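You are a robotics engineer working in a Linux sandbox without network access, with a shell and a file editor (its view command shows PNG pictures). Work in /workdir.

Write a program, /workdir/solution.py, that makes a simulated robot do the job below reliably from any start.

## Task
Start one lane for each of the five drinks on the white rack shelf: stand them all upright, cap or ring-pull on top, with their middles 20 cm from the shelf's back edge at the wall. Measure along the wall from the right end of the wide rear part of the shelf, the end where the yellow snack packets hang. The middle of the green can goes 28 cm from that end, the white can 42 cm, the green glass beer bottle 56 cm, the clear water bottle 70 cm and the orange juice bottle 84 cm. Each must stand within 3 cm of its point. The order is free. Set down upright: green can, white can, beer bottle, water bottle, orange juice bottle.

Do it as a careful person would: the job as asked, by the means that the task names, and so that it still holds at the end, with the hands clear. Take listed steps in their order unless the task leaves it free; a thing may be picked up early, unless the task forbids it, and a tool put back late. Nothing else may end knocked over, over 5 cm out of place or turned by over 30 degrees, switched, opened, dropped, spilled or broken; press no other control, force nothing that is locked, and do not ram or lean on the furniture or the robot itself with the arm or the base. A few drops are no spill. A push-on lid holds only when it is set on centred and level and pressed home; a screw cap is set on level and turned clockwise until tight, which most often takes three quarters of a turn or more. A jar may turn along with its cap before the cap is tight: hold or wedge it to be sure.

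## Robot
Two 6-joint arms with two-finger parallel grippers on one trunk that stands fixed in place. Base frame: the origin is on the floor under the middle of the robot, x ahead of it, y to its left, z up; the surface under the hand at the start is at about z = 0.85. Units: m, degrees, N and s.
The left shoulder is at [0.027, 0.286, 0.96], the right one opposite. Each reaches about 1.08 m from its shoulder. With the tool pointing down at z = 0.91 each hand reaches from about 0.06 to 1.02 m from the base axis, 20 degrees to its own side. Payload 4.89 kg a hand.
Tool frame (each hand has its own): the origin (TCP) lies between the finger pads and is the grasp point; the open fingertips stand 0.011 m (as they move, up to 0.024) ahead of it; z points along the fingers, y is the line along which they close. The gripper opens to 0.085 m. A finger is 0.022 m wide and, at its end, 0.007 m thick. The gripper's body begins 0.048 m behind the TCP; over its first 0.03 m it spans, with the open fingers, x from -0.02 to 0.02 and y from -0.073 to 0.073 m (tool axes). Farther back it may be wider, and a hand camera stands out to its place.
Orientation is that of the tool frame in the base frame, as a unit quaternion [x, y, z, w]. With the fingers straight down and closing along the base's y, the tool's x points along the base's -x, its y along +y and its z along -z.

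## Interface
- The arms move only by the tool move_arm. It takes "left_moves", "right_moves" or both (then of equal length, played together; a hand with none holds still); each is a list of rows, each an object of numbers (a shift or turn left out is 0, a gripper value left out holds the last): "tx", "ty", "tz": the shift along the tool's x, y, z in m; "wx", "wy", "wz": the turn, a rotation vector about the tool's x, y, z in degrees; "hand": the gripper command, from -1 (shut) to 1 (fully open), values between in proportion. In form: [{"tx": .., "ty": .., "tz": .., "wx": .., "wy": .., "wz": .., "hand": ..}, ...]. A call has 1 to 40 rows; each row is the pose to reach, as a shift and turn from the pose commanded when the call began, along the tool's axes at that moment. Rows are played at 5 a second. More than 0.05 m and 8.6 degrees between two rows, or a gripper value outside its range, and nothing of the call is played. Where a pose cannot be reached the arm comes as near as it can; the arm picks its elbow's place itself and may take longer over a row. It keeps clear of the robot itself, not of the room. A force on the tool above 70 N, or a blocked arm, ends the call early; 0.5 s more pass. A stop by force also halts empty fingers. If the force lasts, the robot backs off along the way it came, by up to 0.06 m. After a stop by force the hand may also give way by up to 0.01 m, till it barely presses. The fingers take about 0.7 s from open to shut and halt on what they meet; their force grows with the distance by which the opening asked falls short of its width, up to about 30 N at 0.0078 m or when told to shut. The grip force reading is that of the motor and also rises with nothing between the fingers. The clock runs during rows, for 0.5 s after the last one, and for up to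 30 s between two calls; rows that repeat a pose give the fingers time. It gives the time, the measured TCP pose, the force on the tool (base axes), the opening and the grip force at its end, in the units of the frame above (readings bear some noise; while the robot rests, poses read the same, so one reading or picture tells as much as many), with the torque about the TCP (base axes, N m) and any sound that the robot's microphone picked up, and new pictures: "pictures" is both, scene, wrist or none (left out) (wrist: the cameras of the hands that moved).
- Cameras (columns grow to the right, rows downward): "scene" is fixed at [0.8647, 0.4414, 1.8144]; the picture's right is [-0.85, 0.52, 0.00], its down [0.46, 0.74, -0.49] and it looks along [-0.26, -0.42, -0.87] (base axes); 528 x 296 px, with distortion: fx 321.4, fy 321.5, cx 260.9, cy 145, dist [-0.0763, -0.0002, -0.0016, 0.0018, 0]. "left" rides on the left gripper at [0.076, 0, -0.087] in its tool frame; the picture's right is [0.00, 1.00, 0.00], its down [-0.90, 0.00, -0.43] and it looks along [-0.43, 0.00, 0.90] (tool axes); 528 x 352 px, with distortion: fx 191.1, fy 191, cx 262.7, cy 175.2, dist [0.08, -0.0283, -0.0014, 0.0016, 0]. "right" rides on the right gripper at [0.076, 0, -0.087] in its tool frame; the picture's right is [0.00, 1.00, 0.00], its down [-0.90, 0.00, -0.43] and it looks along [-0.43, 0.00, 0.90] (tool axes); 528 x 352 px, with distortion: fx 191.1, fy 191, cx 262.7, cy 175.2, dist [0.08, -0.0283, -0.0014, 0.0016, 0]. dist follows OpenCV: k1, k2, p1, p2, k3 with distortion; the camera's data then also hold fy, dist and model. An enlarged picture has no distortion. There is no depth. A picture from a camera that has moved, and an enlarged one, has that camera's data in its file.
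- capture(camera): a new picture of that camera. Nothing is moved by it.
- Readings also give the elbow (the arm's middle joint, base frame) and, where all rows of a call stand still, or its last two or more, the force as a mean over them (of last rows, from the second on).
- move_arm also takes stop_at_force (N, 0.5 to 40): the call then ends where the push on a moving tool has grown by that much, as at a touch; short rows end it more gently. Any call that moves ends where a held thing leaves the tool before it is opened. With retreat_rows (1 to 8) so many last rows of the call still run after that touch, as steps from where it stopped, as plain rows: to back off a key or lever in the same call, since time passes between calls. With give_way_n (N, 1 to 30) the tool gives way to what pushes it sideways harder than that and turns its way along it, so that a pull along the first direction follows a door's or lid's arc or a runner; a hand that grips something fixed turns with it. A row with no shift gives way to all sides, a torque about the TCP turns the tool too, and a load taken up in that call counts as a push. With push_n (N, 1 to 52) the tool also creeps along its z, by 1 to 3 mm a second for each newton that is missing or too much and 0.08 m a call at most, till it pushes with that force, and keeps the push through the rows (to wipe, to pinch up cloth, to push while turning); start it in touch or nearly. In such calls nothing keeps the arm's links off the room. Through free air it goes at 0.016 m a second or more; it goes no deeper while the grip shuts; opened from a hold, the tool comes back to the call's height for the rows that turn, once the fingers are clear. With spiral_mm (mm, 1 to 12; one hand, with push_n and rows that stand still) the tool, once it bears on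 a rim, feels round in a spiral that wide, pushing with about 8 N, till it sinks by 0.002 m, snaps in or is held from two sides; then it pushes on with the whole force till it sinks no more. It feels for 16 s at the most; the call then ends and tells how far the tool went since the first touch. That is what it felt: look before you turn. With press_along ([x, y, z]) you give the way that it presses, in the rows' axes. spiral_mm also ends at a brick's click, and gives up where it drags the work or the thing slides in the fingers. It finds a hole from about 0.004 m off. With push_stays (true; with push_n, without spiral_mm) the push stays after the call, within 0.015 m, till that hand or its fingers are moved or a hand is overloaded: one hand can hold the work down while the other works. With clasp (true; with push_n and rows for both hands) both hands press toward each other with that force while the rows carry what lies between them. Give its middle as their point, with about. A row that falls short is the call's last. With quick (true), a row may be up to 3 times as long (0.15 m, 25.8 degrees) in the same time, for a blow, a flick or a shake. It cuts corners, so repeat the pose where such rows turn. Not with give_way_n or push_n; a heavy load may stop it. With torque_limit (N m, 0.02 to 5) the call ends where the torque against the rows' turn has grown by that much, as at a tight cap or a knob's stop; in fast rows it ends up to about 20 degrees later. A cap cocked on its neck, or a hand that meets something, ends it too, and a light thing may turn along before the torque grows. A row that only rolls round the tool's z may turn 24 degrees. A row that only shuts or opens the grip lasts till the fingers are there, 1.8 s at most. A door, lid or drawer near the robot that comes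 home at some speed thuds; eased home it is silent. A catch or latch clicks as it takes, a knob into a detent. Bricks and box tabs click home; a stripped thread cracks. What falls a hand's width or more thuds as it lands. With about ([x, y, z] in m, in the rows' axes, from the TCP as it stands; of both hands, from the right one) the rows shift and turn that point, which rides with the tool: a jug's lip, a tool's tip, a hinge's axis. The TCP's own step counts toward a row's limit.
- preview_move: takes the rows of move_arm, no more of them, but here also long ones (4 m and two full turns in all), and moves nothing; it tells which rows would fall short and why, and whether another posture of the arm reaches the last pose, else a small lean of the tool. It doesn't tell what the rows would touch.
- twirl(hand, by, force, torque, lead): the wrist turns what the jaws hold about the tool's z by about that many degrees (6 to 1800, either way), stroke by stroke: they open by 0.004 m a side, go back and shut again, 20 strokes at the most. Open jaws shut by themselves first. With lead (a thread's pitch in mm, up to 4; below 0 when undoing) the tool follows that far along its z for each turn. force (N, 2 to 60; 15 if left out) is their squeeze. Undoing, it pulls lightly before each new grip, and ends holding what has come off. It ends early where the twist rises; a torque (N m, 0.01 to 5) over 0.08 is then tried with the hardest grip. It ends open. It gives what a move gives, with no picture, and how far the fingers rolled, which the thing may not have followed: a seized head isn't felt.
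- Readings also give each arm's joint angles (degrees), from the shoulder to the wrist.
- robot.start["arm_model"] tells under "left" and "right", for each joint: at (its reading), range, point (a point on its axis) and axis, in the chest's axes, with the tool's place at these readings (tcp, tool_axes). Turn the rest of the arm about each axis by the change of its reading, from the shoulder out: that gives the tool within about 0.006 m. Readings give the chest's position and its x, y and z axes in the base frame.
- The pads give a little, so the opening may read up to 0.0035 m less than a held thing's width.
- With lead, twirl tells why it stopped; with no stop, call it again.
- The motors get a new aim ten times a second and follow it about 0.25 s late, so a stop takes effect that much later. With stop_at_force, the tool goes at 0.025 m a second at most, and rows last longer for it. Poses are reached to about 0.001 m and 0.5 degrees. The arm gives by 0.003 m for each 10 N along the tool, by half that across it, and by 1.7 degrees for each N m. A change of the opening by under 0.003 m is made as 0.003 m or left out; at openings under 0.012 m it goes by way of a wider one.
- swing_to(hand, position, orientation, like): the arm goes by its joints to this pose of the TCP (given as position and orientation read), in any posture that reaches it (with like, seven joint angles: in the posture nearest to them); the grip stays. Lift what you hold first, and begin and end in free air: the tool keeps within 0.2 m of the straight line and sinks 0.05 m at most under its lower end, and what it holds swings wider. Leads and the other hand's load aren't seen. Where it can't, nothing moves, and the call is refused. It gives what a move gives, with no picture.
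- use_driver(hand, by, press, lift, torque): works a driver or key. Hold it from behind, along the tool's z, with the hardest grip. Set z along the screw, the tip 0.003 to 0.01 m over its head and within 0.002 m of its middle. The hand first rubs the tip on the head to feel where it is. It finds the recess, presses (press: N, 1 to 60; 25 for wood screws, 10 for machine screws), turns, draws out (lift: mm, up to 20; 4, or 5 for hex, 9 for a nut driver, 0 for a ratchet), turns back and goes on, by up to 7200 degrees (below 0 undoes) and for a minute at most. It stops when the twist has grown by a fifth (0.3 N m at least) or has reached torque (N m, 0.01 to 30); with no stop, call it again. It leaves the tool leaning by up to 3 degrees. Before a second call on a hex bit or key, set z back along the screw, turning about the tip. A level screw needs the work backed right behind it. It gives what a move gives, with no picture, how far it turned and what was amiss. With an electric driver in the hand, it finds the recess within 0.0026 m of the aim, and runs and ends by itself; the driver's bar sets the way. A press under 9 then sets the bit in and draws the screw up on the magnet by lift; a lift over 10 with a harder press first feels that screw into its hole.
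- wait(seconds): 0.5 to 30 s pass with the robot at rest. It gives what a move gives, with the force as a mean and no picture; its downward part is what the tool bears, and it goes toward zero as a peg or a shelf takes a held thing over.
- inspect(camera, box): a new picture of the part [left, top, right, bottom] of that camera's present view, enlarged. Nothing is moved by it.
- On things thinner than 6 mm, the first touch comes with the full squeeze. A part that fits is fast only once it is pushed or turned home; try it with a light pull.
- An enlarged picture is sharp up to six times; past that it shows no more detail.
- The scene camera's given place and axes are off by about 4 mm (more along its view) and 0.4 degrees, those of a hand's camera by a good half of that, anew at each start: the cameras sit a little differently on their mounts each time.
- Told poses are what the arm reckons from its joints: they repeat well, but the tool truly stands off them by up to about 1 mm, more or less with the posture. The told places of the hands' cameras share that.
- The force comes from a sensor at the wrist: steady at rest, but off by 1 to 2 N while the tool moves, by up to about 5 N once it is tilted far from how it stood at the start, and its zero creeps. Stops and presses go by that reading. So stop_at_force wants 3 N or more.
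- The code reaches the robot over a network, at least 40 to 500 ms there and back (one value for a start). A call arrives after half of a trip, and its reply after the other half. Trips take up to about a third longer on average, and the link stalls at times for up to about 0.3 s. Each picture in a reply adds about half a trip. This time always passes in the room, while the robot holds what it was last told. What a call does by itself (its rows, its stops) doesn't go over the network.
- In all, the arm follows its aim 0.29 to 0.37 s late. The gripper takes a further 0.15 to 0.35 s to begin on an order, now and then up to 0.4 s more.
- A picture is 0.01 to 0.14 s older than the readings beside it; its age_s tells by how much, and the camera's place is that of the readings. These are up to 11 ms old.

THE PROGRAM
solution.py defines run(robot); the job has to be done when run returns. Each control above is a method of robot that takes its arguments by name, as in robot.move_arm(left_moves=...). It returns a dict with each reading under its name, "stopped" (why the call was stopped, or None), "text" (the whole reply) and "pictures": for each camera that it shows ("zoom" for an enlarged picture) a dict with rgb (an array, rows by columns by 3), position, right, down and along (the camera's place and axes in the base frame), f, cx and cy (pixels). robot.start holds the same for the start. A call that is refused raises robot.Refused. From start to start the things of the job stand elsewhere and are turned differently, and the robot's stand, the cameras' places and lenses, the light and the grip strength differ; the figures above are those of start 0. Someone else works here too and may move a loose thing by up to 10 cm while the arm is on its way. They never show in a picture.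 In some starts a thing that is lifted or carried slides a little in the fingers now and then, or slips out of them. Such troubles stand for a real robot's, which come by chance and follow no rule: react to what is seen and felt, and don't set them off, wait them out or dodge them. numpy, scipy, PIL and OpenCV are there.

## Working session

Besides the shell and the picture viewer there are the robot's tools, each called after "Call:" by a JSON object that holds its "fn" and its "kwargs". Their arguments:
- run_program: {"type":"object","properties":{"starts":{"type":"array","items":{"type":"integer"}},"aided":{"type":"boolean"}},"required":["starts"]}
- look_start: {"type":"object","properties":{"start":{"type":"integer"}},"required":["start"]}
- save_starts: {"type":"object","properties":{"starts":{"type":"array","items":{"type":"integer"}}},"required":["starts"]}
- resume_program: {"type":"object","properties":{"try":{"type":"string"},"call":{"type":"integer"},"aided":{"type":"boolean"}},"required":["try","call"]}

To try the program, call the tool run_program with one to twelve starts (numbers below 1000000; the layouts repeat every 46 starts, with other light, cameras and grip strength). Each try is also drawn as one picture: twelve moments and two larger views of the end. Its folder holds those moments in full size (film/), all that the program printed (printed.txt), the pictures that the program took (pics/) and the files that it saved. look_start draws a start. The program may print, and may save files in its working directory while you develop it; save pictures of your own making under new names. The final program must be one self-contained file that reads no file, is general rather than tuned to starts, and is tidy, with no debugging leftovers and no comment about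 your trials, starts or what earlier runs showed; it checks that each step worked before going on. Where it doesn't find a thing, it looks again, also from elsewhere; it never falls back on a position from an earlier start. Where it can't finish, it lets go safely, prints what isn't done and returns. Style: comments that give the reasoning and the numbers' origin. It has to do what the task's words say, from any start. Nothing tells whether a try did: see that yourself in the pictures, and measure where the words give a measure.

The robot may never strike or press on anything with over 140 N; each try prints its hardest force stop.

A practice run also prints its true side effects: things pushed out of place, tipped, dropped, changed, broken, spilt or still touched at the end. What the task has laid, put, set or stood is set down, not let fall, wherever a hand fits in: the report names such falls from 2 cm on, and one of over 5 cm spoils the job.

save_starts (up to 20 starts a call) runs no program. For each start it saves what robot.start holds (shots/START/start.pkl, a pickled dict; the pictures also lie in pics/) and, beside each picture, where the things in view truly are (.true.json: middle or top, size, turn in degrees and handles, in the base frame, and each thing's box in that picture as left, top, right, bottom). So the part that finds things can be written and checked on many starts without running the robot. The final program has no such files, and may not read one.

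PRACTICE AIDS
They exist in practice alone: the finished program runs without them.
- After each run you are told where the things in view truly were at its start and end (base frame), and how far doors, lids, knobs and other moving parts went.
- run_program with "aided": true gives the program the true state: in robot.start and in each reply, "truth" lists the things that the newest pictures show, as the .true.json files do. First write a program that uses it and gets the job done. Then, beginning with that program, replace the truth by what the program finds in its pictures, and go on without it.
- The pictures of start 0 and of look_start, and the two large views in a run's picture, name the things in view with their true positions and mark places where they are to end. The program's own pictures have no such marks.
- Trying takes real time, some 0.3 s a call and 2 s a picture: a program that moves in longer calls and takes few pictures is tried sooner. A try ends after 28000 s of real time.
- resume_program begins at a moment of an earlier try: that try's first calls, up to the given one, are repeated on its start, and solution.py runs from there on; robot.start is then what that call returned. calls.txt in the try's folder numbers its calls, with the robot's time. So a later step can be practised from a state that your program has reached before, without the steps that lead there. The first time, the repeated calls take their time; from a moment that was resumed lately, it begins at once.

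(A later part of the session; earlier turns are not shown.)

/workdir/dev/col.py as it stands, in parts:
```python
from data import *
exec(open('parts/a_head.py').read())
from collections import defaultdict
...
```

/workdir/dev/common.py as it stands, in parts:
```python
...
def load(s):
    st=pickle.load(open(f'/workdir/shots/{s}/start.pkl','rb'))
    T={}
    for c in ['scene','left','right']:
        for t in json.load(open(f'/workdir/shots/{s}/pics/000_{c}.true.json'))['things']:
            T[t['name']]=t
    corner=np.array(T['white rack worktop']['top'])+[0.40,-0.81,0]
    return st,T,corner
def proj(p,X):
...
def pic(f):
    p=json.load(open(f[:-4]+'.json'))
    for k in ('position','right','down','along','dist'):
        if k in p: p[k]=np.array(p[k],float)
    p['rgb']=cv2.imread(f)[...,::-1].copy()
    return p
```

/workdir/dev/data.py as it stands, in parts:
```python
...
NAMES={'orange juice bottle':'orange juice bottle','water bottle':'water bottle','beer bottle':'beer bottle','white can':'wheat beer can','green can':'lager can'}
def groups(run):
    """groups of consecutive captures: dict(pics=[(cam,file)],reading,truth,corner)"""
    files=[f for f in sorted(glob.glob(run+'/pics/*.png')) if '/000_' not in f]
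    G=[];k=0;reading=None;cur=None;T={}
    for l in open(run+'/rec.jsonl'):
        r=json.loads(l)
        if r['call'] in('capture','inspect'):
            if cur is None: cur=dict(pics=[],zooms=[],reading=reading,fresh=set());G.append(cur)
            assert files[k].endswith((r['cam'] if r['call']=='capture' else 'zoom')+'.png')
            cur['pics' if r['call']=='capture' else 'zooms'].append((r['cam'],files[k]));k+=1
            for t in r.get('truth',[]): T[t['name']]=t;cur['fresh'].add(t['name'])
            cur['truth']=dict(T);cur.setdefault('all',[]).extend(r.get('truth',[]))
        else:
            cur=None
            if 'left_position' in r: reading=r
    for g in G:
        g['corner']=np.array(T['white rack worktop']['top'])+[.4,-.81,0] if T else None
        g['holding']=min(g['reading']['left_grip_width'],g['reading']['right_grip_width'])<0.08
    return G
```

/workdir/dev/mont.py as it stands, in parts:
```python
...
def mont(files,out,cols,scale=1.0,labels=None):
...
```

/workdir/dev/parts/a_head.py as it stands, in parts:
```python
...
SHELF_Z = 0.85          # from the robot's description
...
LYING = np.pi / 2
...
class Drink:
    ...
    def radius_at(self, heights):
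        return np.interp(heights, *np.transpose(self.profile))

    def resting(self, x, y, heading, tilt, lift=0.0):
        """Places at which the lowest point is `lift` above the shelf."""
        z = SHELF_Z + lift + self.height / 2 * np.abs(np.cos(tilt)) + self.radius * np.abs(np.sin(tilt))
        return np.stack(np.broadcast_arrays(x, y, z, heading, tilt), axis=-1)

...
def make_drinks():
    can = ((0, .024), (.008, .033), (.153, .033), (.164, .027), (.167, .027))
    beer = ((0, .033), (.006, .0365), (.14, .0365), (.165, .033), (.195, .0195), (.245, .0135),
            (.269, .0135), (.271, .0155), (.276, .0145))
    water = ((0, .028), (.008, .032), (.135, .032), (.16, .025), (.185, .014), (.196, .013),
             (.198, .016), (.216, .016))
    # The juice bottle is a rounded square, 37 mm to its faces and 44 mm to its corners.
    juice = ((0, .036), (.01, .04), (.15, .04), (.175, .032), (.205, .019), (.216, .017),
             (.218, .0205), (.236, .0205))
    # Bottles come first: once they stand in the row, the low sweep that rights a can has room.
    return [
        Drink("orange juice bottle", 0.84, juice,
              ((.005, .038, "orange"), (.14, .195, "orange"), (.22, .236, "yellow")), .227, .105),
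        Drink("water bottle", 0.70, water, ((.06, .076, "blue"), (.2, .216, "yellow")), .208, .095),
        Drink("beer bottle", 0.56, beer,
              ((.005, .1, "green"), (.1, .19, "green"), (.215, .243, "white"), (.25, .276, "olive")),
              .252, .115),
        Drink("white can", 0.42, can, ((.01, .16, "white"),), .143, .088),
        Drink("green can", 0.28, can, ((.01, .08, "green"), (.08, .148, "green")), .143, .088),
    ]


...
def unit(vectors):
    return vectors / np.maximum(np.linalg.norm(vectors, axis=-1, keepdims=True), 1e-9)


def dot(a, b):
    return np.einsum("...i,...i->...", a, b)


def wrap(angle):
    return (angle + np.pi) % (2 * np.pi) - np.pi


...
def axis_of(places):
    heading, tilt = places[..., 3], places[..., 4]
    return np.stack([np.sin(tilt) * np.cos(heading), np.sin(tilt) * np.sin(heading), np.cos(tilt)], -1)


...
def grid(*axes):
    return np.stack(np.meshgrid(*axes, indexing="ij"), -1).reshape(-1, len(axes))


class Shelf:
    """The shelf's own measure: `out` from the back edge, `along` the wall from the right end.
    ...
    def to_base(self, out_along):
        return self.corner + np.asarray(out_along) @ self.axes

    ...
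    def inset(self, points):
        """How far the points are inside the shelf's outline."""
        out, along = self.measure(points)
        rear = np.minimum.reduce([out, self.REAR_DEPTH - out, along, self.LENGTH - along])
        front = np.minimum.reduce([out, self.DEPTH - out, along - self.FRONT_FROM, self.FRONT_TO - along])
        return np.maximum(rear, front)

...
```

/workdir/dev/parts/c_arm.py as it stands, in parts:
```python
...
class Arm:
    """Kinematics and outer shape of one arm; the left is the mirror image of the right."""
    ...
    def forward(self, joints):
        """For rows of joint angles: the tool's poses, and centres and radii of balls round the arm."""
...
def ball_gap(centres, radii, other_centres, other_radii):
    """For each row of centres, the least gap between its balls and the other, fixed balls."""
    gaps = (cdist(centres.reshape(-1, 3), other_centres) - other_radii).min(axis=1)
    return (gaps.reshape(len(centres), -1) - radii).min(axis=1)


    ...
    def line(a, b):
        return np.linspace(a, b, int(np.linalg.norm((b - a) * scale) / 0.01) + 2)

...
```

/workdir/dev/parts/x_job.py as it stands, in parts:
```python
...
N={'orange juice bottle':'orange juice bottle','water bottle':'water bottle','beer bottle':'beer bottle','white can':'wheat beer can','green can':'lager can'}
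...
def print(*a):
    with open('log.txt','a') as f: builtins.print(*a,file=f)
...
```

```bash
cd /workdir/dev; python3 - <<'E'
s=open('parts/a_head.py').read()
s=s.replace("""water, ((.06, .076, "blue"), (.2, .216, "yellow")), .208, .095),""","""water,
              ((.06, .076, "blue"), (.12, .18, "white"), (.2, .216, "yellow")), .208, .095),""")
open('parts/a_head.py','w').write(s)
E
cat > parts/b_see.py <<'E'
# ---------------------------------------------------------------- seeing

# Hue range (degrees) and the saturations from "barely" to "fully", with the shelf taken as white.
COLOURS = {"green": (85, 175, .08, .2), "olive": (52, 150, .12, .28), "orange": (12, 38, .2, .45),
           "yellow": (39, 64, .35, .6), "gold": (40, 72, .1, .2), "blue": (200, 245, .08, .22)}
# Half of the open gripper's outline in its own camera, as slopes (right, down) off the optical axis.
OWN_HAND = np.array([(0, .62), (.28, .62), (.39, .7), (.43, .53), (.33, .33), (.32, .1), (.46, .1),
                     (.7, .31), (.86, .38), (1.1, .4), (1.45, .6), (1.35, 1.0), (0, 1.0)])
FOUND = 0.5             # least match for a drink to count as seen


def ramp(values, none, full):
    return np.clip((values - none) / (full - none), 0, 1)


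class View:
    """One picture with its camera: what colour, and what edge, is seen at a point in space."""

    def __init__(self, picture, camera, arms, white=None):
        self.camera = camera
        self.position = np.array(picture["position"])
        self.axes = np.array([picture["right"], picture["down"], picture["along"]])
        self.focal = np.array([picture["f"], picture.get("fy", picture["f"])])
        self.centre = np.array([picture["cx"], picture["cy"]])
        self.distortion = [float(k) for k in picture.get("dist", np.zeros(5))]
        rgb = cv2.GaussianBlur(np.float32(picture["rgb"]), (0, 0), 0.7)     # against the grain

        # `depth` is how far each pixel sees before an arm is in the way.
        self.depth = np.full(rgb.shape[:2], 9.0, np.float32)
        for arm in arms:
            if arm.name != camera:
                _, centres, radii = arm.forward(arm.joints[None])
                self.depth = self.hidden_by(centres[0], radii + 0.006)
        if camera != "scene":
            for side in (-1, 1):
                rays = np.c_[OWN_HAND * [side, 1], np.ones(len(OWN_HAND))] @ self.axes
                cv2.fillPoly(self.depth, [np.int32(self.pixels(self.position + rays))], 0)

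        if white is None:
            # Most of what lies ahead of the robot at the shelf's height is the white shelf.
            spots = self.pixels(grid(np.linspace(0.3, 1.0, 30), np.linspace(-0.5, 0.8, 40), [SHELF_Z]))
            shown = self.read(rgb, spots)[self.read(self.depth, spots) > 5]
            white = np.median(shown if len(shown) > 10 else rgb.reshape(-1, 3), axis=0) + 1
        self.white = white
        rgb /= white
        # In logarithms an edge is as strong in the shade as in the sun.
        self.shade = np.log(rgb + 0.1)
        hue, saturation, value = cv2.split(cv2.cvtColor(rgb, cv2.COLOR_RGB2HSV))
        self.colours = {name: ramp(np.minimum(hue - low, high - hue), -2, 2) * ramp(saturation, some, full)
                        for name, (low, high, some, full) in COLOURS.items()}
        self.colours["white"] = ramp(saturation, 0.3, 0.15) * ramp(value, 0.2, 0.4)

    def pixels(self, points):
        """Where points show, by OpenCV's lens model; those behind or far aside land outside."""
        x, y, z = np.moveaxis(np.float32(points - self.position) @ np.float32(self.axes.T), -1, 0)
        x, y = x / np.maximum(z, 0.01), y / np.maximum(z, 0.01)
        k1, k2, p1, p2, k3 = self.distortion
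        r2 = np.minimum(x * x + y * y, 3)
        gain = 1 + r2 * (k1 + r2 * (k2 + r2 * k3))
        slopes = np.stack([x * gain + 2 * p1 * x * y + p2 * (r2 + 2 * x * x),
                           y * gain + 2 * p2 * x * y + p1 * (r2 + 2 * y * y)], -1)
        pixels = slopes * np.float32(self.focal) + np.float32(self.centre)
        pixels[(z < 0.01) | (r2 >= 3)] = -9999
        return pixels

    @staticmethod
    def read(image, pixels):
        """The image's values at the pixels; 0 outside of it."""
        flat = pixels.reshape(1, -1, 2)
        # OpenCV takes at most 32767 points in a row.
        parts = [cv2.remap(image, flat[:, i:i + 32000], None, cv2.INTER_LINEAR)[0]
                 for i in range(0, flat.shape[1], 32000)]
        return np.concatenate(parts).reshape(pixels.shape[:-1] + image.shape[2:])

    def hidden_by(self, centres, radii):
        """`depth` with these balls in the way as well."""
        rays = centres - self.position
        distances = np.linalg.norm(rays, axis=1)
        across = unit(np.cross(rays, self.axes[1]))
        angles = np.linspace(0, 2 * np.pi, 12, endpoint=False)[:, None, None]
        rims = self.pixels(centres + radii[:, None] * (np.cos(angles) * across
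                                                       + np.sin(angles) * unit(np.cross(rays, across))))
        depth = np.full_like(self.depth, 9.0)
        for i in np.argsort(-distances):
            rim = rims[:, i][rims[:, i, 0] > -9999]
            if len(rim) > 2:
                cv2.fillConvexPoly(depth, np.int32(rim.round()), distances[i])
        return np.minimum(depth, self.depth)

    def shows(self, pixels, distances, depth):
        inside = ((pixels > 1) & (pixels < np.array(depth.shape[::-1]) - 2)).all(axis=-1)
        return inside & (self.read(depth, pixels.round()) > distances)

    def edge(self, points, normals, reach, depth):
        """Strength (0 to 1) of an edge across the points, within `reach`, and whether they show."""
        rays = points - self.position
        distances = np.linalg.norm(rays, axis=-1)
        step = normals * np.maximum(reach, distances / self.focal[0])[..., None]
        inner, outer = self.pixels(points - step), self.pixels(points + step)
        jump = np.linalg.norm(self.read(self.shade, inner) - self.read(self.shade, outer), axis=-1)
        # It saturates, so that the faint outline of white on white counts nearly in full.
        return jump / (jump + 0.15), self.shows(inner, distances, depth) & self.shows(outer, distances, depth)


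class Sighting:
    """Compares a drink's shape and colours, at many trial places at once, with a set of views."""

    def __init__(self, drink, views, others):
        self.drink, self.views = drink, views
        self.others = [other for other in others if other is not drink and other.place is not None]
        self.depths = [view.depth for view in views]
        if self.others:
            balls = [np.concatenate(part) for part in zip(*(other.balls(other.place) for other in self.others))]
            self.depths = [view.hidden_by(*balls) for view in views]

    def surface(self, view, places):
        """A function from (height, radius, angle from the side that faces the camera) to points
        on the drink, and the camera's own height and radius in those terms."""
        axis = axis_of(places)
        foot = places[:, :3] - self.drink.height / 2 * axis
        height = dot(view.position - foot, axis)[:, None]
        toward = view.position - foot - height * axis
        frame = np.stack([axis, unit(toward), np.cross(axis, unit(toward))], axis=1)

        def point(h, r, angle):
            local = np.stack(np.broadcast_arrays(h, r * np.cos(angle), r * np.sin(angle)), -1)
            return foot[:, None] + local @ frame

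        return point, height, np.linalg.norm(toward, axis=1, keepdims=True) + 1e-6

    def outline(self, view, places):
        """Points on the drink's outline as this camera sees it, their normals, and which exist."""
        drink = self.drink
        point, eye_height, eye_radius = self.surface(view, places)
        h = np.repeat(np.linspace(0.012, drink.height - 0.01, 9), 2)
        r = drink.radius_at(h)
        slope = (drink.radius_at(h + 0.002) - drink.radius_at(h - 0.002)) / 0.004
        # The sides: where the line of sight just grazes the wall.
        grazing = (r + slope * (eye_height - h)) / eye_radius
        angle = np.arccos(np.clip(grazing, -1, 1)) * np.resize([1, -1], len(h))
        points, outward = [point(h, r, angle)], [point(h - slope, r + 1, angle)]
        # The ends: the arcs of the profile that stick out farthest in the picture.
        h, r = np.vstack([drink.profile, np.multiply(drink.profile, [1, -1])]).T
        middle = np.arctan2(drink.height / 2 - eye_height, eye_radius)
        sight = middle + wrap(np.arctan2(h - eye_height, eye_radius - r) - middle)
        arc = np.linspace(-0.7, 0.7, 4)
        for sign in (-1, 1):
            j = np.argmax(sign * sight, axis=1)[:, None]
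            rise = np.take_along_axis(sight, j, axis=1)
            points.append(point(h[j], r[j], arc))
            outward.append(point(h[j] + sign * np.cos(rise), r[j] + sign * np.sin(rise), arc))
        points = np.concatenate(points, axis=1)
        normals, rays = np.concatenate(outward, axis=1) - points, unit(points - view.position)
        exist = np.c_[np.abs(grazing) < 0.95, np.ones((len(places), 2 * len(arc)), bool)]
        return points, unit(normals - dot(normals, rays)[..., None] * rays), exist

    def band(self, view, depth, places, low, high, colour):
        """Of nine points on a band of the drink, the shares that show its colour and that show."""
        point, eye_height, eye_radius = self.surface(view, places)
        h, angle = grid(np.linspace(low, high, 7)[1::2], [-0.7, 0, 0.7]).T
        if high == self.drink.height:
            points, facing = point(h, 0.5 * self.drink.radius_at(h), angle), 1.0    # a cap shows all round
        else:
            points = point(h, self.drink.radius_at(h), angle)
            facing = ramp(eye_radius / np.hypot(eye_radius, eye_height - h), 0.15, 0.6)
        pixels = view.pixels(points)
        shown = facing * view.shows(pixels, np.linalg.norm(points - view.position, axis=-1), depth)
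        return (shown * view.read(view.colours[colour], pixels)).mean(axis=1), shown.mean(axis=1)

    def match(self, places, reach):
        """For each place: the match (0 to 1), and how many whole views of it the pictures hold."""
        edges, seen = np.zeros((2, len(places))), np.zeros(len(places))
        bands = np.zeros((len(self.drink.bands), 2, len(places)))
        for view, depth in zip(self.views, self.depths):
            # A camera's error grows with the distance, and the scene camera's is twice as large.
            trust = np.clip(0.5 / np.linalg.norm(places[:, :3] - view.position, axis=1), 0.5, 3)
            trust *= 0.5 if view.camera == "scene" else 1.0
            points, normals, exist = self.outline(view, places)
            strength, shown = view.edge(points, normals, reach, depth)
            shown &= exist
            edges += trust * [(strength * shown).mean(axis=1), shown.mean(axis=1)]
            seen += shown.mean(axis=1)
            bands += trust * [self.band(view, depth, places, *band) for band in self.drink.bands]
        # The small extra terms make what is hardly seen count as a poor match.
        colours = (bands[:, 0] + 0.02) / (bands[:, 1] + 0.05)
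        colour = np.exp(np.log(0.1 + 0.9 * colours).mean(axis=0))
        return colour * edges[0] / (edges[1] + 0.1), seen

    def refine(self, place, steps=(0.008, 0.004, 0.002, 0.001)):
        """Climb to the best match near a resting place; gives that place and its match."""
        for step in steps:
            turns = [0, -10 * step, 10 * step] if place[4] == LYING else [0]
            moves = grid([0, -step, step], [0, -step, step], [0], turns, [0])
            for _ in range(4):
                matches = self.match(place + moves, max(step, 0.003))[0]
                place = place + moves[matches.argmax()]
                if matches.argmax() == 0:
                    break
        return place, matches.max()

    def search(self, shelf):
        """The best place anywhere on the shelf, standing or lying, and its match."""
        drink = self.drink
        spots = shelf.to_base(grid(np.arange(0.02, shelf.DEPTH, 0.02), np.arange(0.02, shelf.LENGTH, 0.02)))
        spots = spots[shelf.inset(spots) > 0]
        found = []
        for tilt, headings in ((0.0, [0.0]), (LYING, np.radians(np.arange(0, 360, 15)))):
            places = drink.resting(spots[:, :1], spots[:, 1:], headings, tilt).reshape(-1, 5)
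            places = places[self.worth_a_look(places)]
            matches = np.concatenate([self.match(part, 0.012)[0]
                                      for part in np.array_split(places, len(places) // 2000 + 1)])
            for _ in range(4):
                best = places[matches.argmax()]
                found.append(self.refine(best))
                matches[(np.linalg.norm(places[:, :2] - best[:2], axis=1) < 0.03)
                        & (np.abs(axis_of(places) @ axis_of(best)) > 0.9)] = 0
        return max(found, key=lambda pair: pair[1])

    def worth_a_look(self, places):
        """The indices of the likeliest places, by a quick test: a drink doesn't stand inside
        another one, and the pictures are not blank along its axis."""
        points = places[:, None, :3] + np.multiply.outer(axis_of(places), [-.4, 0, .4]).swapaxes(1, 2) * self.drink.height
        busy, seen = 0, 0.1
        for view, depth in zip(self.views, self.depths):
            pixels = view.pixels(points)
            shown = view.shows(pixels, np.linalg.norm(points - view.position, axis=-1), depth)
            spread = cv2.morphologyEx(view.shade, cv2.MORPH_GRADIENT, np.ones((25, 25))).max(axis=2)
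            busy = busy + (shown * ramp(view.read(spread, pixels), 0.1, 0.6)).sum(axis=1)
            seen = seen + shown.sum(axis=1)
        busy = busy / (seen + 1)
        for other in self.others:
            centres, radii = other.balls(other.place)
            busy[ball_gap(points, 0.0, centres, radii) < 0.005] = -1
        return np.flatnonzero(busy >= 0) if len(places) < 5000 else np.argsort(-busy)[:len(places) // 4]


def find_shelf(views):
    """Lay the shelf's edges and seams over the pictures; gives the shelf and its weaker match of
    the two edges that the task measures from."""
    s = Shelf
    # (out, along) from and to: back edge, right end, then the lines that only help to tell them apart.
    lines = np.array([((0, .1), (0, s.LENGTH - .1)), ((.07, 0), (s.REAR_DEPTH - .07, 0)),
                      ((s.DEPTH, s.FRONT_FROM), (s.DEPTH, s.FRONT_TO)),
                      ((s.REAR_DEPTH + .02, s.FRONT_FROM), (s.DEPTH, s.FRONT_FROM)),
                      ((.07, s.LENGTH), (s.REAR_DEPTH - .07, s.LENGTH))])
    marks = np.linspace(lines[:, 0], lines[:, 1], 16, axis=1)
    across = unit(lines[:, 1] - lines[:, 0])[:, None, ::-1]

    def match(trials, reach):
        shelves = [Shelf(*trial) for trial in trials]
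        points = np.insert([shelf.to_base(marks) for shelf in shelves], 2, SHELF_Z, axis=-1)
        normals = np.insert([across @ shelf.axes for shelf in shelves], 2, 0, axis=-1)
        strength, shown = np.swapaxes([view.edge(points, normals, reach, view.depth) for view in views], 0, 1)
        return (strength * shown).sum(axis=(0, 3)) / (shown.sum(axis=(0, 3)) + 2)

    # Any stand from which the arms can work at the row lies within this range.
    trials = grid(np.arange(0.85, 1.25, 0.015), np.arange(-0.85, -0.3, 0.015), np.radians(np.arange(-12, 13, 1.5)))
    for step in (0.012, 0.006, 0.003, 0.001):
        matches = np.concatenate([match(part, step) for part in np.array_split(trials, len(trials) // 2000 + 1)])
        best = matches.sum(axis=1).argmax()
        near = np.linspace(-step, step, 7)
        found, trials = trials[best], trials[best] + grid(near, near, 1.5 * near)
    return Shelf(*found), matches[best]


E
cat > t_see.py <<'E'
from data import *
import sys,time
exec(''.join(open(f'parts/{n}.py').read() for n in('a_head','b_see','c_arm')))
np.set_printoptions(suppress=True,precision=2,linewidth=200)
ST=load(0)[0]
def mk(g,scene=True):
    arms=[Arm(n,ST) for n in('left','right')]
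    for a in arms:a.read(g['reading'])
    return [View(pic(f),c,arms) for c,f in g['pics'] if scene or c!='scene']
def true(g,d):
    t=g['truth'][NAMES[d.name]];return d.resting(*t['centre'][:2],np.radians(t['yaw']+(90 if 'white' in d.name else -90)),LYING*(t['tilt']>45))
def err(p,t): return f"{1000*(p[0]-t[0]):.0f},{1000*(p[1]-t[1]):.0f}"+(f",{np.degrees(wrap(2*(p[3]-t[3]))/2):.0f}d" if t[4] else '')+(' TILT' if p[4]!=t[4] else '')
if __name__=='__main__':
  for run in sorted(glob.glob('../runs/006_*')):
    G=groups(run);V=mk(G[0])+mk(G[1])
    t0=time.time();sh,m=find_shelf(V);c=G[0]['corner']
    print(run[-7:],'shelf',1000*(sh.to_base([[.2,.28],[.2,.84]])-(c[:2]+[[-.2,.28],[-.2,.84]])).ravel().round(4),m,round(time.time()-t0,1))
    D=make_drinks();o=[]
    for d in [D[i] for i in(0,1,2,4,3)]:
        t0=time.time();p,m=Sighting(d,V,D).search(sh);d.place=p
        o.append(f'{d.name[:5]} {m:.2f} {err(p,true(G[2],d))} {time.time()-t0:.1f}s')
    print('    ',' | '.join(o))
E
python3 t_see.py
```

```text
_start1 shelf [-2.  0. -2.  0.] [0.53 0.37 0.67 0.59 0.7 ] 1.2
     orang 0.57 1,-2 1.3s | water 0.26 484,-723 1.3s | beer  0.49 1,0 1.4s | green 0.59 -4,6,-1d 1.3s | white 0.64 -0,-2,-1d 1.1s
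start12 shelf [ 2.9  9.5 -1.3  9.5] [0.53 0.38 0.63 0.56 0.67] 1.1
     orang 0.51 -1,2 1.4s | water 0.37 1,-2 1.3s | beer  0.62 2,-0 1.5s | green 0.60 -4,9,1d 1.2s | white 0.65 3,-2,-2d 1.1s
start13 shelf [-2.6 -8.5 -3.9 -8.5] [0.55 0.29 0.75 0.38 0.75] 1.2
     orang 0.58 -0,-3 1.3s | water 0.30 1,2 1.3s | beer  0.61 -1,-4 1.5s | green 0.59 -2,5,-4d 1.3s | white 0.58 323,-434,50d TILT 1.1s
start14 shelf [-7.5 -3.2 -2.4 -3.2] [0.62 0.41 0.56 0.59 0.76] 1.1
     orang 0.61 0,-2 1.3s | water 0.34 -2,2 1.3s | beer  0.52 -1,-1 1.5s | green 0.58 -2,0,0d 1.3s | white 0.64 -1,-2,-0d 1.2s
_start2 shelf [-3.8 -0.6 -5.5 -0.6] [0.59 0.28 0.72 0.63 0.73] 1.2
     orang 0.64 0,-3 1.3s | water 0.44 -1,-4 1.3s | beer  0.66 -0,-3 1.6s | green 0.60 -1,-2,1d 1.3s | white 0.64 -1,-2,-0d 1.2s
_start4 shelf [-1.6 -2.7 -0.7 -2.7] [0.41 0.35 0.75 0.65 0.77] 1.2
     orang 0.57 -3,-1 1.3s | water 0.55 -3,-3 1.3s | beer  0.66 -1,-4 1.5s | green 0.63 -6,-3,-1d 1.3s | white 0.63 -2,-4,-0d 1.2s
_start6 shelf [-0.5  7.2 -5.6  7.2] [0.52 0.29 0.67 0.63 0.7 ] 1.2
     orang 0.55 -4,3 1.3s | water 0.36 -1,0 1.3s | beer  0.55 -5,4 1.5s | green 0.65 -5,3,-0d 1.3s | white 0.62 -3,1,-0d 1.1s
_start8 shelf [-2.1  4.5 -6.3  4.5] [0.5  0.32 0.76 0.56 0.57] 1.1
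     orang 0.48 -1,-2 1.3s | water 0.32 1,3 1.4s | beer  0.61 1,-3 1.5s | green 0.61 -1,-2,-0d 1.2s | white 0.63 1,-7,-1d 1.2s
```

```bash
cd /workdir/dev; cat > ortho.py <<'E'
from t_see import *
ims=[]
prof={k:[] for k in range(8)}
L=[((0, .1), (0, 1.4)), ((.07, 0), (.43, 0)),((.79,.19),(.79,1.43)),((.53,.19),(.79,.19)),((.07,1.5),(.43,1.5)),((.5,.25),(.5,1.3)),((.05,.75),(.45,.75)),((.53,1.43),(.79,1.43))]
offs=np.arange(-30,31,3)/1000
for run in sorted(glob.glob('../runs/006_*')):
    G=groups(run);c=G[0]['corner'];sh=Shelf(c[0],c[1],0)
    V=mk(G[0])+mk(G[1])
    for k,(a,b) in enumerate(L):
        m=np.linspace(a,b,40);n=unit(np.subtract(b,a))[::-1]
        P=np.insert(sh.to_base(m+offs[:,None,None]*n),2,.85,axis=-1);N=np.r_[n@sh.axes,0]
        s,w=np.swapaxes([v.edge(P,N,.001,v.depth) for v in V],0,1);prof[k].append((s*w).sum((0,2))/(w.sum((0,2))+1))
    if run.endswith(('t13','t4')):
      for g in G[:2]:
        for cam,f in g['pics']:
            p=pic(f);X=np.insert(sh.to_base(grid(np.arange(-.08,.84,.002),np.arange(-.1,.7,.002)+(0.9 if cam=='left' else 0))),2,.85,axis=-1)
            im=cv2.remap(p['rgb'][...,::-1].copy(),np.nan_to_num(proj(p,X),nan=-9).reshape(460,-1,2).astype(np.float32),None,1)
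            x=50 if cam=='right' else 300
            im[40,::6]=(0,0,255);im[::6,x]=(0,0,255);ims.append(im)
mont(ims,'m1.png',4)
print(np.int32(offs*1000))
for k in prof: print(L[k],np.int32(100*np.mean(prof[k],0)),np.int32(1000*offs[np.argmax(prof[k],1)]))
E
python3 ortho.py
cat > ovl.py <<'E'
from t_see import *
def overlay(d,pl,v,f,k=4,size=260):
    S=Sighting(d,[v],[]);P,N,E=S.outline(v,pl[None]);uv=v.pixels(P[0]);im=cv2.imread(f)
    ok=uv[:,0]>-999
    if ok.sum()<3: return np.zeros((size,size,3),np.uint8)
    c=(uv[ok].max(0)+uv[ok].min(0))/2;k=size/(np.ptp(uv[ok],axis=0).max()*1.3)
    im=cv2.warpAffine(im,np.array([[k,0,size/2-k*c[0]],[0,k,size/2-k*c[1]]]),(size,size),flags=cv2.INTER_CUBIC)
    T=lambda u:tuple(np.int32((u-c)*k+size/2).tolist())
    for a,b,e in zip(uv,v.pixels(P[0]+.005*N[0]),E[0]):
        if e: cv2.line(im,T(a),T(b),(0,0,255),1)
    s,w=v.edge(P,N,.003,v.depth);w&=E
    b=[S.band(v,v.depth,pl[None],*b) for b in d.bands]
    cv2.putText(im,f'e{(s*w).sum()/max(w.sum(),1):.2f} '+' '.join(f'{x[0]/max(y[0],.01):.1f}' for x,y in b),(3,size-5),0,.5,(255,0,0),1)
    return im
if __name__=='__main__':
  ims=[]
  for s in (1,13,8):
    G=groups(f'../runs/006_start{s}');d=make_drinks()[1]
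    for g in G[:3]:
        for v,(c,f) in zip(mk(g,False),g['pics']): ims.append(overlay(d,true(G[2],d),v,f))
  mont(ims,'m2.png',6)
E
python3 ovl.py
```

```text
[-30 -27 -24 -21 -18 -15 -12  -9  -6  -3   0   3   6   9  12  15  18  21  24  27  30]
((0, 0.1), (0, 1.4)) [42 44 46 46 46 44 42 40 39 38 40 50 63 71 70 60 46 33 32 28 24] [ 6  9  9  6 12 15 12  9]
((0.07, 0), (0.43, 0)) [31 31 31 31 31 31 32 32 33 33 33 32 32 32 32 34 36 38 43 50 53] [30 12 24 30 30 30 30 30]
((0.79, 0.19), (0.79, 1.43)) [ 9  9  9  9  9  9  9 12 22 52 75 74 57 32 21 19 23 29 46 60 56] [27 27  0  0  0  3  3  3]
((0.53, 0.19), (0.79, 0.19)) [16 16 16 18 19 20 22 29 44 57 63 54 34 19 10  6  5  6  5  6  6] [ 0  3  6  0 -3 -3  3 -3]
((0.07, 1.5), (0.43, 1.5)) [ 9  9  9 10 11 15 23 35 45 49 51 56 56 54 51 49 44 39 36 35 35] [ 3 15 -9 -3  0 -3  9 12]
((0.5, 0.25), (0.5, 1.3)) [13 12 13 12 12 13 13 13 13 13 13 14 15 26 48 59 53 57 56 46 40] [21 21 15 21 24 24 24 24]
((0.05, 0.75), (0.45, 0.75)) [14 14 14 14 15 15 16 16 16 16 16 18 25 37 44 47 53 47 42 35 26] [12 21 18 18 12 18 27 18]
((0.53, 1.43), (0.79, 1.43)) [ 8  8  9  9 12 17 25 40 48 51 52 51 45 40 34 24 18 17 17 16 16] [-3  9 -9 -6  0 -3  3  6]
```

View /workdir/dev/m1.png

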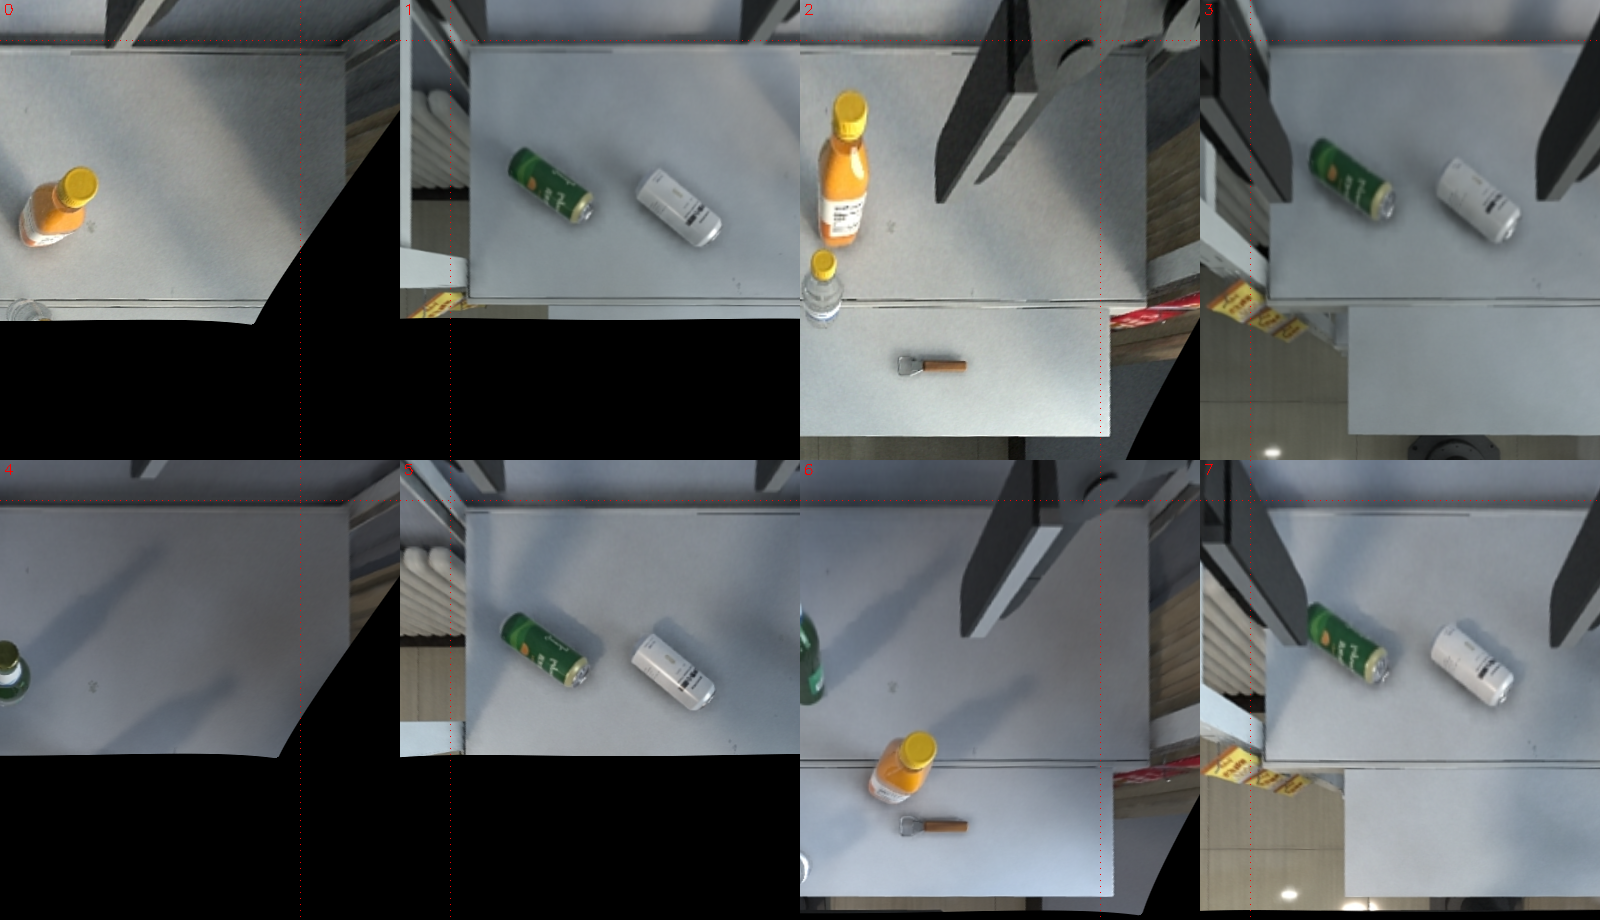

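View /workdir/dev/m2.png

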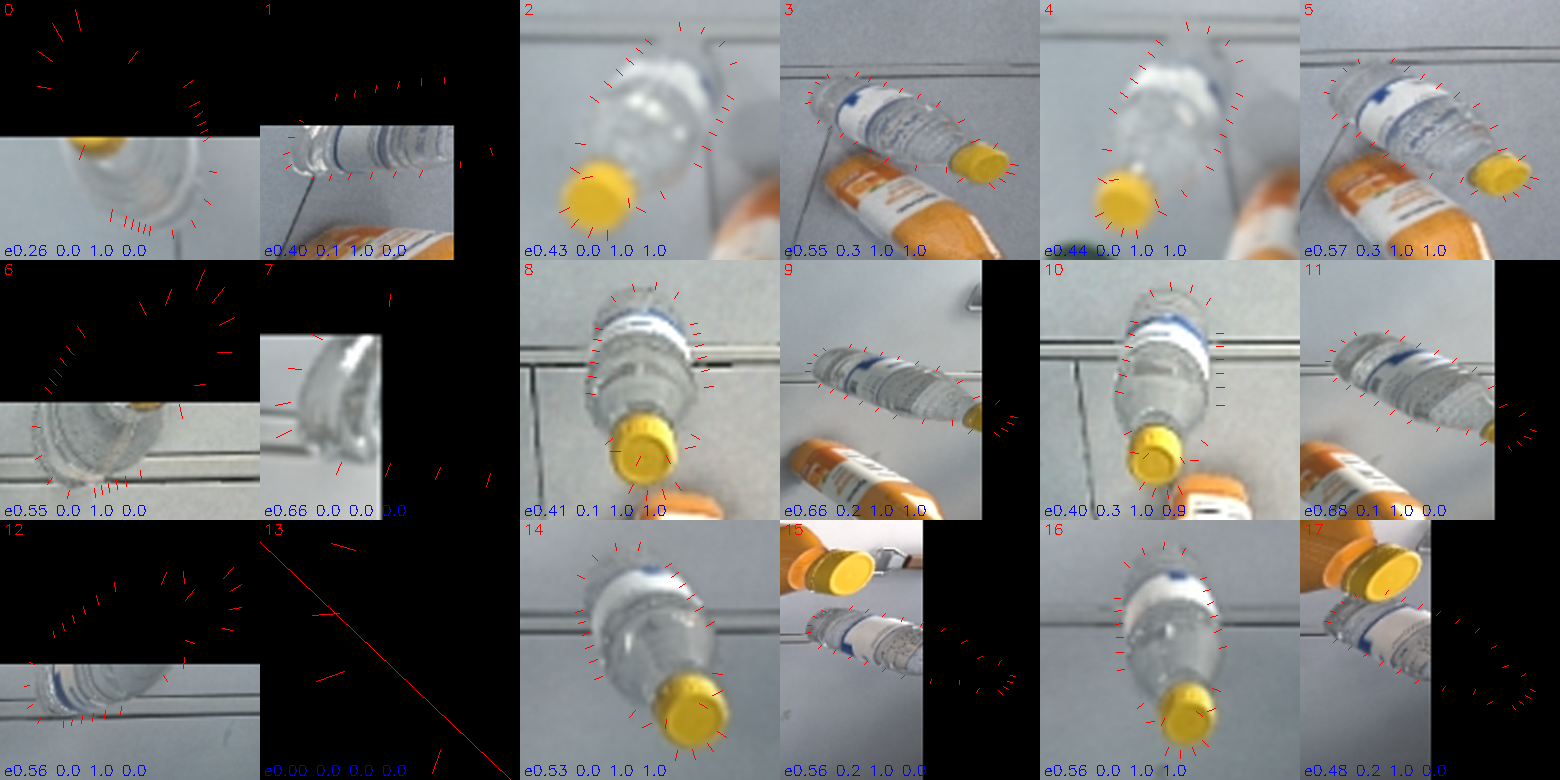

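```bash
cd /workdir; cat > solution.py <<'E'
import numpy as np
def run(robot):
    r=robot.start
    c=[np.array(t['top'])+[.4,-.81,0] for t in r['truth'] if 'rack' in t['name']][0]
    for cam in ('scene','right'):
      p=r['pictures'][cam];H,W=p['rgb'].shape[:2]
      for o in ([-.48,0,0],[-.03,0,0]):
        X=c+o-p['position'];z=X@p['along']
        u=p['cx']+p['f']*(X@p['right'])/z;v=p['cy']+p['f']*(X@p['down'])/z
        k=p['f']*0.13/z
        u=np.clip(u,k*W/H,W-k*W/H);v=np.clip(v,k,H-k)
        try: robot.inspect(camera=cam,box=[int(x) for x in [u-k*W/H,v-k,u+k*W/H,v+k]])
        except robot.Refused as e: print(e)
E
```

```text
(no output)
```

Call:
{"fn": "run_program", "kwargs": {"starts": [6,10], "aided": true}}

```text
start 6: the program ran to its end; ended at 0 s after 4 calls; force stops 0; side effects: none; picture: runs/007_start6/film.png
truly, at the start (base frame, m): lager can middle [0.705, -0.315, 0.883], turned -144.0 degrees; white rack worktop top [0.61, 0.29, 0.85], turned -90.0 degrees; wheat beer can middle [0.663, -0.077, 0.883], turned 40.0 degrees; beer bottle middle [0.529, 0.35, 0.987], turned 75.0 degrees; water bottle middle [0.342, -0.008, 0.956], turned -49.0 degrees; orange juice bottle middle [0.676, 0.35, 0.966], turned 175.0 degrees; lid middle [0.676, 0.35, 1.079], turned 175.0 degrees; crown cap middle [0.529, 0.35, 1.123], turned 75.0 degrees; lid middle [0.342, -0.008, 1.06], turned -49.0 degrees; ring pull middle [0.657, -0.251, 0.882], turned to -0.0 degrees (shut 0.0, open 85.0); ring pull middle [0.612, -0.016, 0.884], turned to -0.0 degrees (shut 0.0, open 85.0); peanut packet middle [0.48, -0.537, 0.861], turned -128.0 degrees
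truly, at the end (base frame, m): lager can middle [0.705, -0.315, 0.883], turned -144.0 degrees; white rack worktop top [0.61, 0.29, 0.85], turned -90.0 degrees; wheat beer can middle [0.663, -0.077, 0.883], turned 40.0 degrees; beer bottle middle [0.529, 0.35, 0.987], turned 75.0 degrees; water bottle middle [0.342, -0.008, 0.956], turned -49.0 degrees; orange juice bottle middle [0.676, 0.35, 0.966], turned 175.0 degrees; lid middle [0.676, 0.35, 1.079], turned 175.0 degrees; crown cap middle [0.529, 0.35, 1.123], turned 75.0 degrees; lid middle [0.342, -0.008, 1.06], turned -49.0 degrees; ring pull middle [0.657, -0.251, 0.882], turned to -0.0 degrees (shut 0.0, open 85.0); ring pull middle [0.612, -0.016, 0.884], turned to -0.0 degrees (shut 0.0, open 85.0); peanut packet middle [0.48, -0.537, 0.861], turned -128.0 degrees
truly, parts that move: ring pull turns from 0 (shut) to 85 (open) degrees: -0 at the start, -0 to -0 on the way, -0 at the end; ring pull turns from 0 (shut) to 85 (open) degrees: -0 at the start, -0 to -0 on the way, -0 at the end

start 10: the program ran to its end; ended at 0 s after 4 calls; force stops 0; side effects: none; picture: runs/007_start10/film.png
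truly, at the start (base frame, m): lager can middle [0.755, -0.365, 0.883], turned -144.0 degrees; white rack worktop top [0.66, 0.24, 0.85], turned -90.0 degrees; wheat beer can middle [0.713, -0.127, 0.883], turned 40.0 degrees; beer bottle middle [0.593, 0.128, 0.987], turned -178.0 degrees; water bottle middle [0.475, 0.106, 0.956], turned -178.0 degrees; orange juice bottle middle [0.736, 0.075, 0.966], turned -56.0 degrees; crown cap middle [0.593, 0.128, 1.123], turned -178.0 degrees; lid middle [0.475, 0.106, 1.06], turned -178.0 degrees; lid middle [0.736, 0.075, 1.079], turned -56.0 degrees; ring pull middle [0.662, -0.066, 0.884], turned to -0.0 degrees (shut 0.0, open 85.0); ring pull middle [0.707, -0.301, 0.882], turned to -0.0 degrees (shut 0.0, open 85.0)
truly, at the end (base frame, m): lager can middle [0.755, -0.365, 0.883], turned -144.0 degrees; white rack worktop top [0.66, 0.24, 0.85], turned -90.0 degrees; wheat beer can middle [0.713, -0.127, 0.883], turned 40.0 degrees; beer bottle middle [0.593, 0.128, 0.987], turned -178.0 degrees; water bottle middle [0.475, 0.106, 0.956], turned -178.0 degrees; orange juice bottle middle [0.736, 0.075, 0.966], turned -56.0 degrees; crown cap middle [0.593, 0.128, 1.123], turned -178.0 degrees; lid middle [0.475, 0.106, 1.06], turned -178.0 degrees; lid middle [0.736, 0.075, 1.079], turned -56.0 degrees; ring pull middle [0.662, -0.066, 0.884], turned to -0.0 degrees (shut 0.0, open 85.0); ring pull middle [0.707, -0.301, 0.882], turned to -0.0 degrees (shut 0.0, open 85.0)
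truly, parts that move: ring pull turns from 0 (shut) to 85 (open) degrees: -0 at the start, -0 to -0 on the way, -0 at the end; ring pull turns from 0 (shut) to 85 (open) degrees: -0 at the start, -0 to -0 on the way, -0 at the end
```

```bash
cd /workdir/dev; cat > endz.py <<'E'
from data import *
ims=[]
for s in (6,10):
    c=load(s)[2]
    for f in sorted(glob.glob(f'../runs/007_start{s}/pics/*zoom.png')):
        p=pic(f);im=cv2.imread(f)
        for (o,a),col in (((0,0),(0,0,255)),((.01,.037),(0,200,0))):
            for q in proj(p,np.vstack([np.linspace(c+[-o,a,0],c+[-.53,a,0],40),np.linspace(c+[-o,a,0],c+[-o,.4,0],30)])):
                if np.isfinite(q).all(): cv2.circle(im,tuple(np.int32(q)),1,col,-1)
        ims.append(im)
mont(ims,'m1.png',4,.75)
E
python3 endz.py
```

```text
(no output)
```

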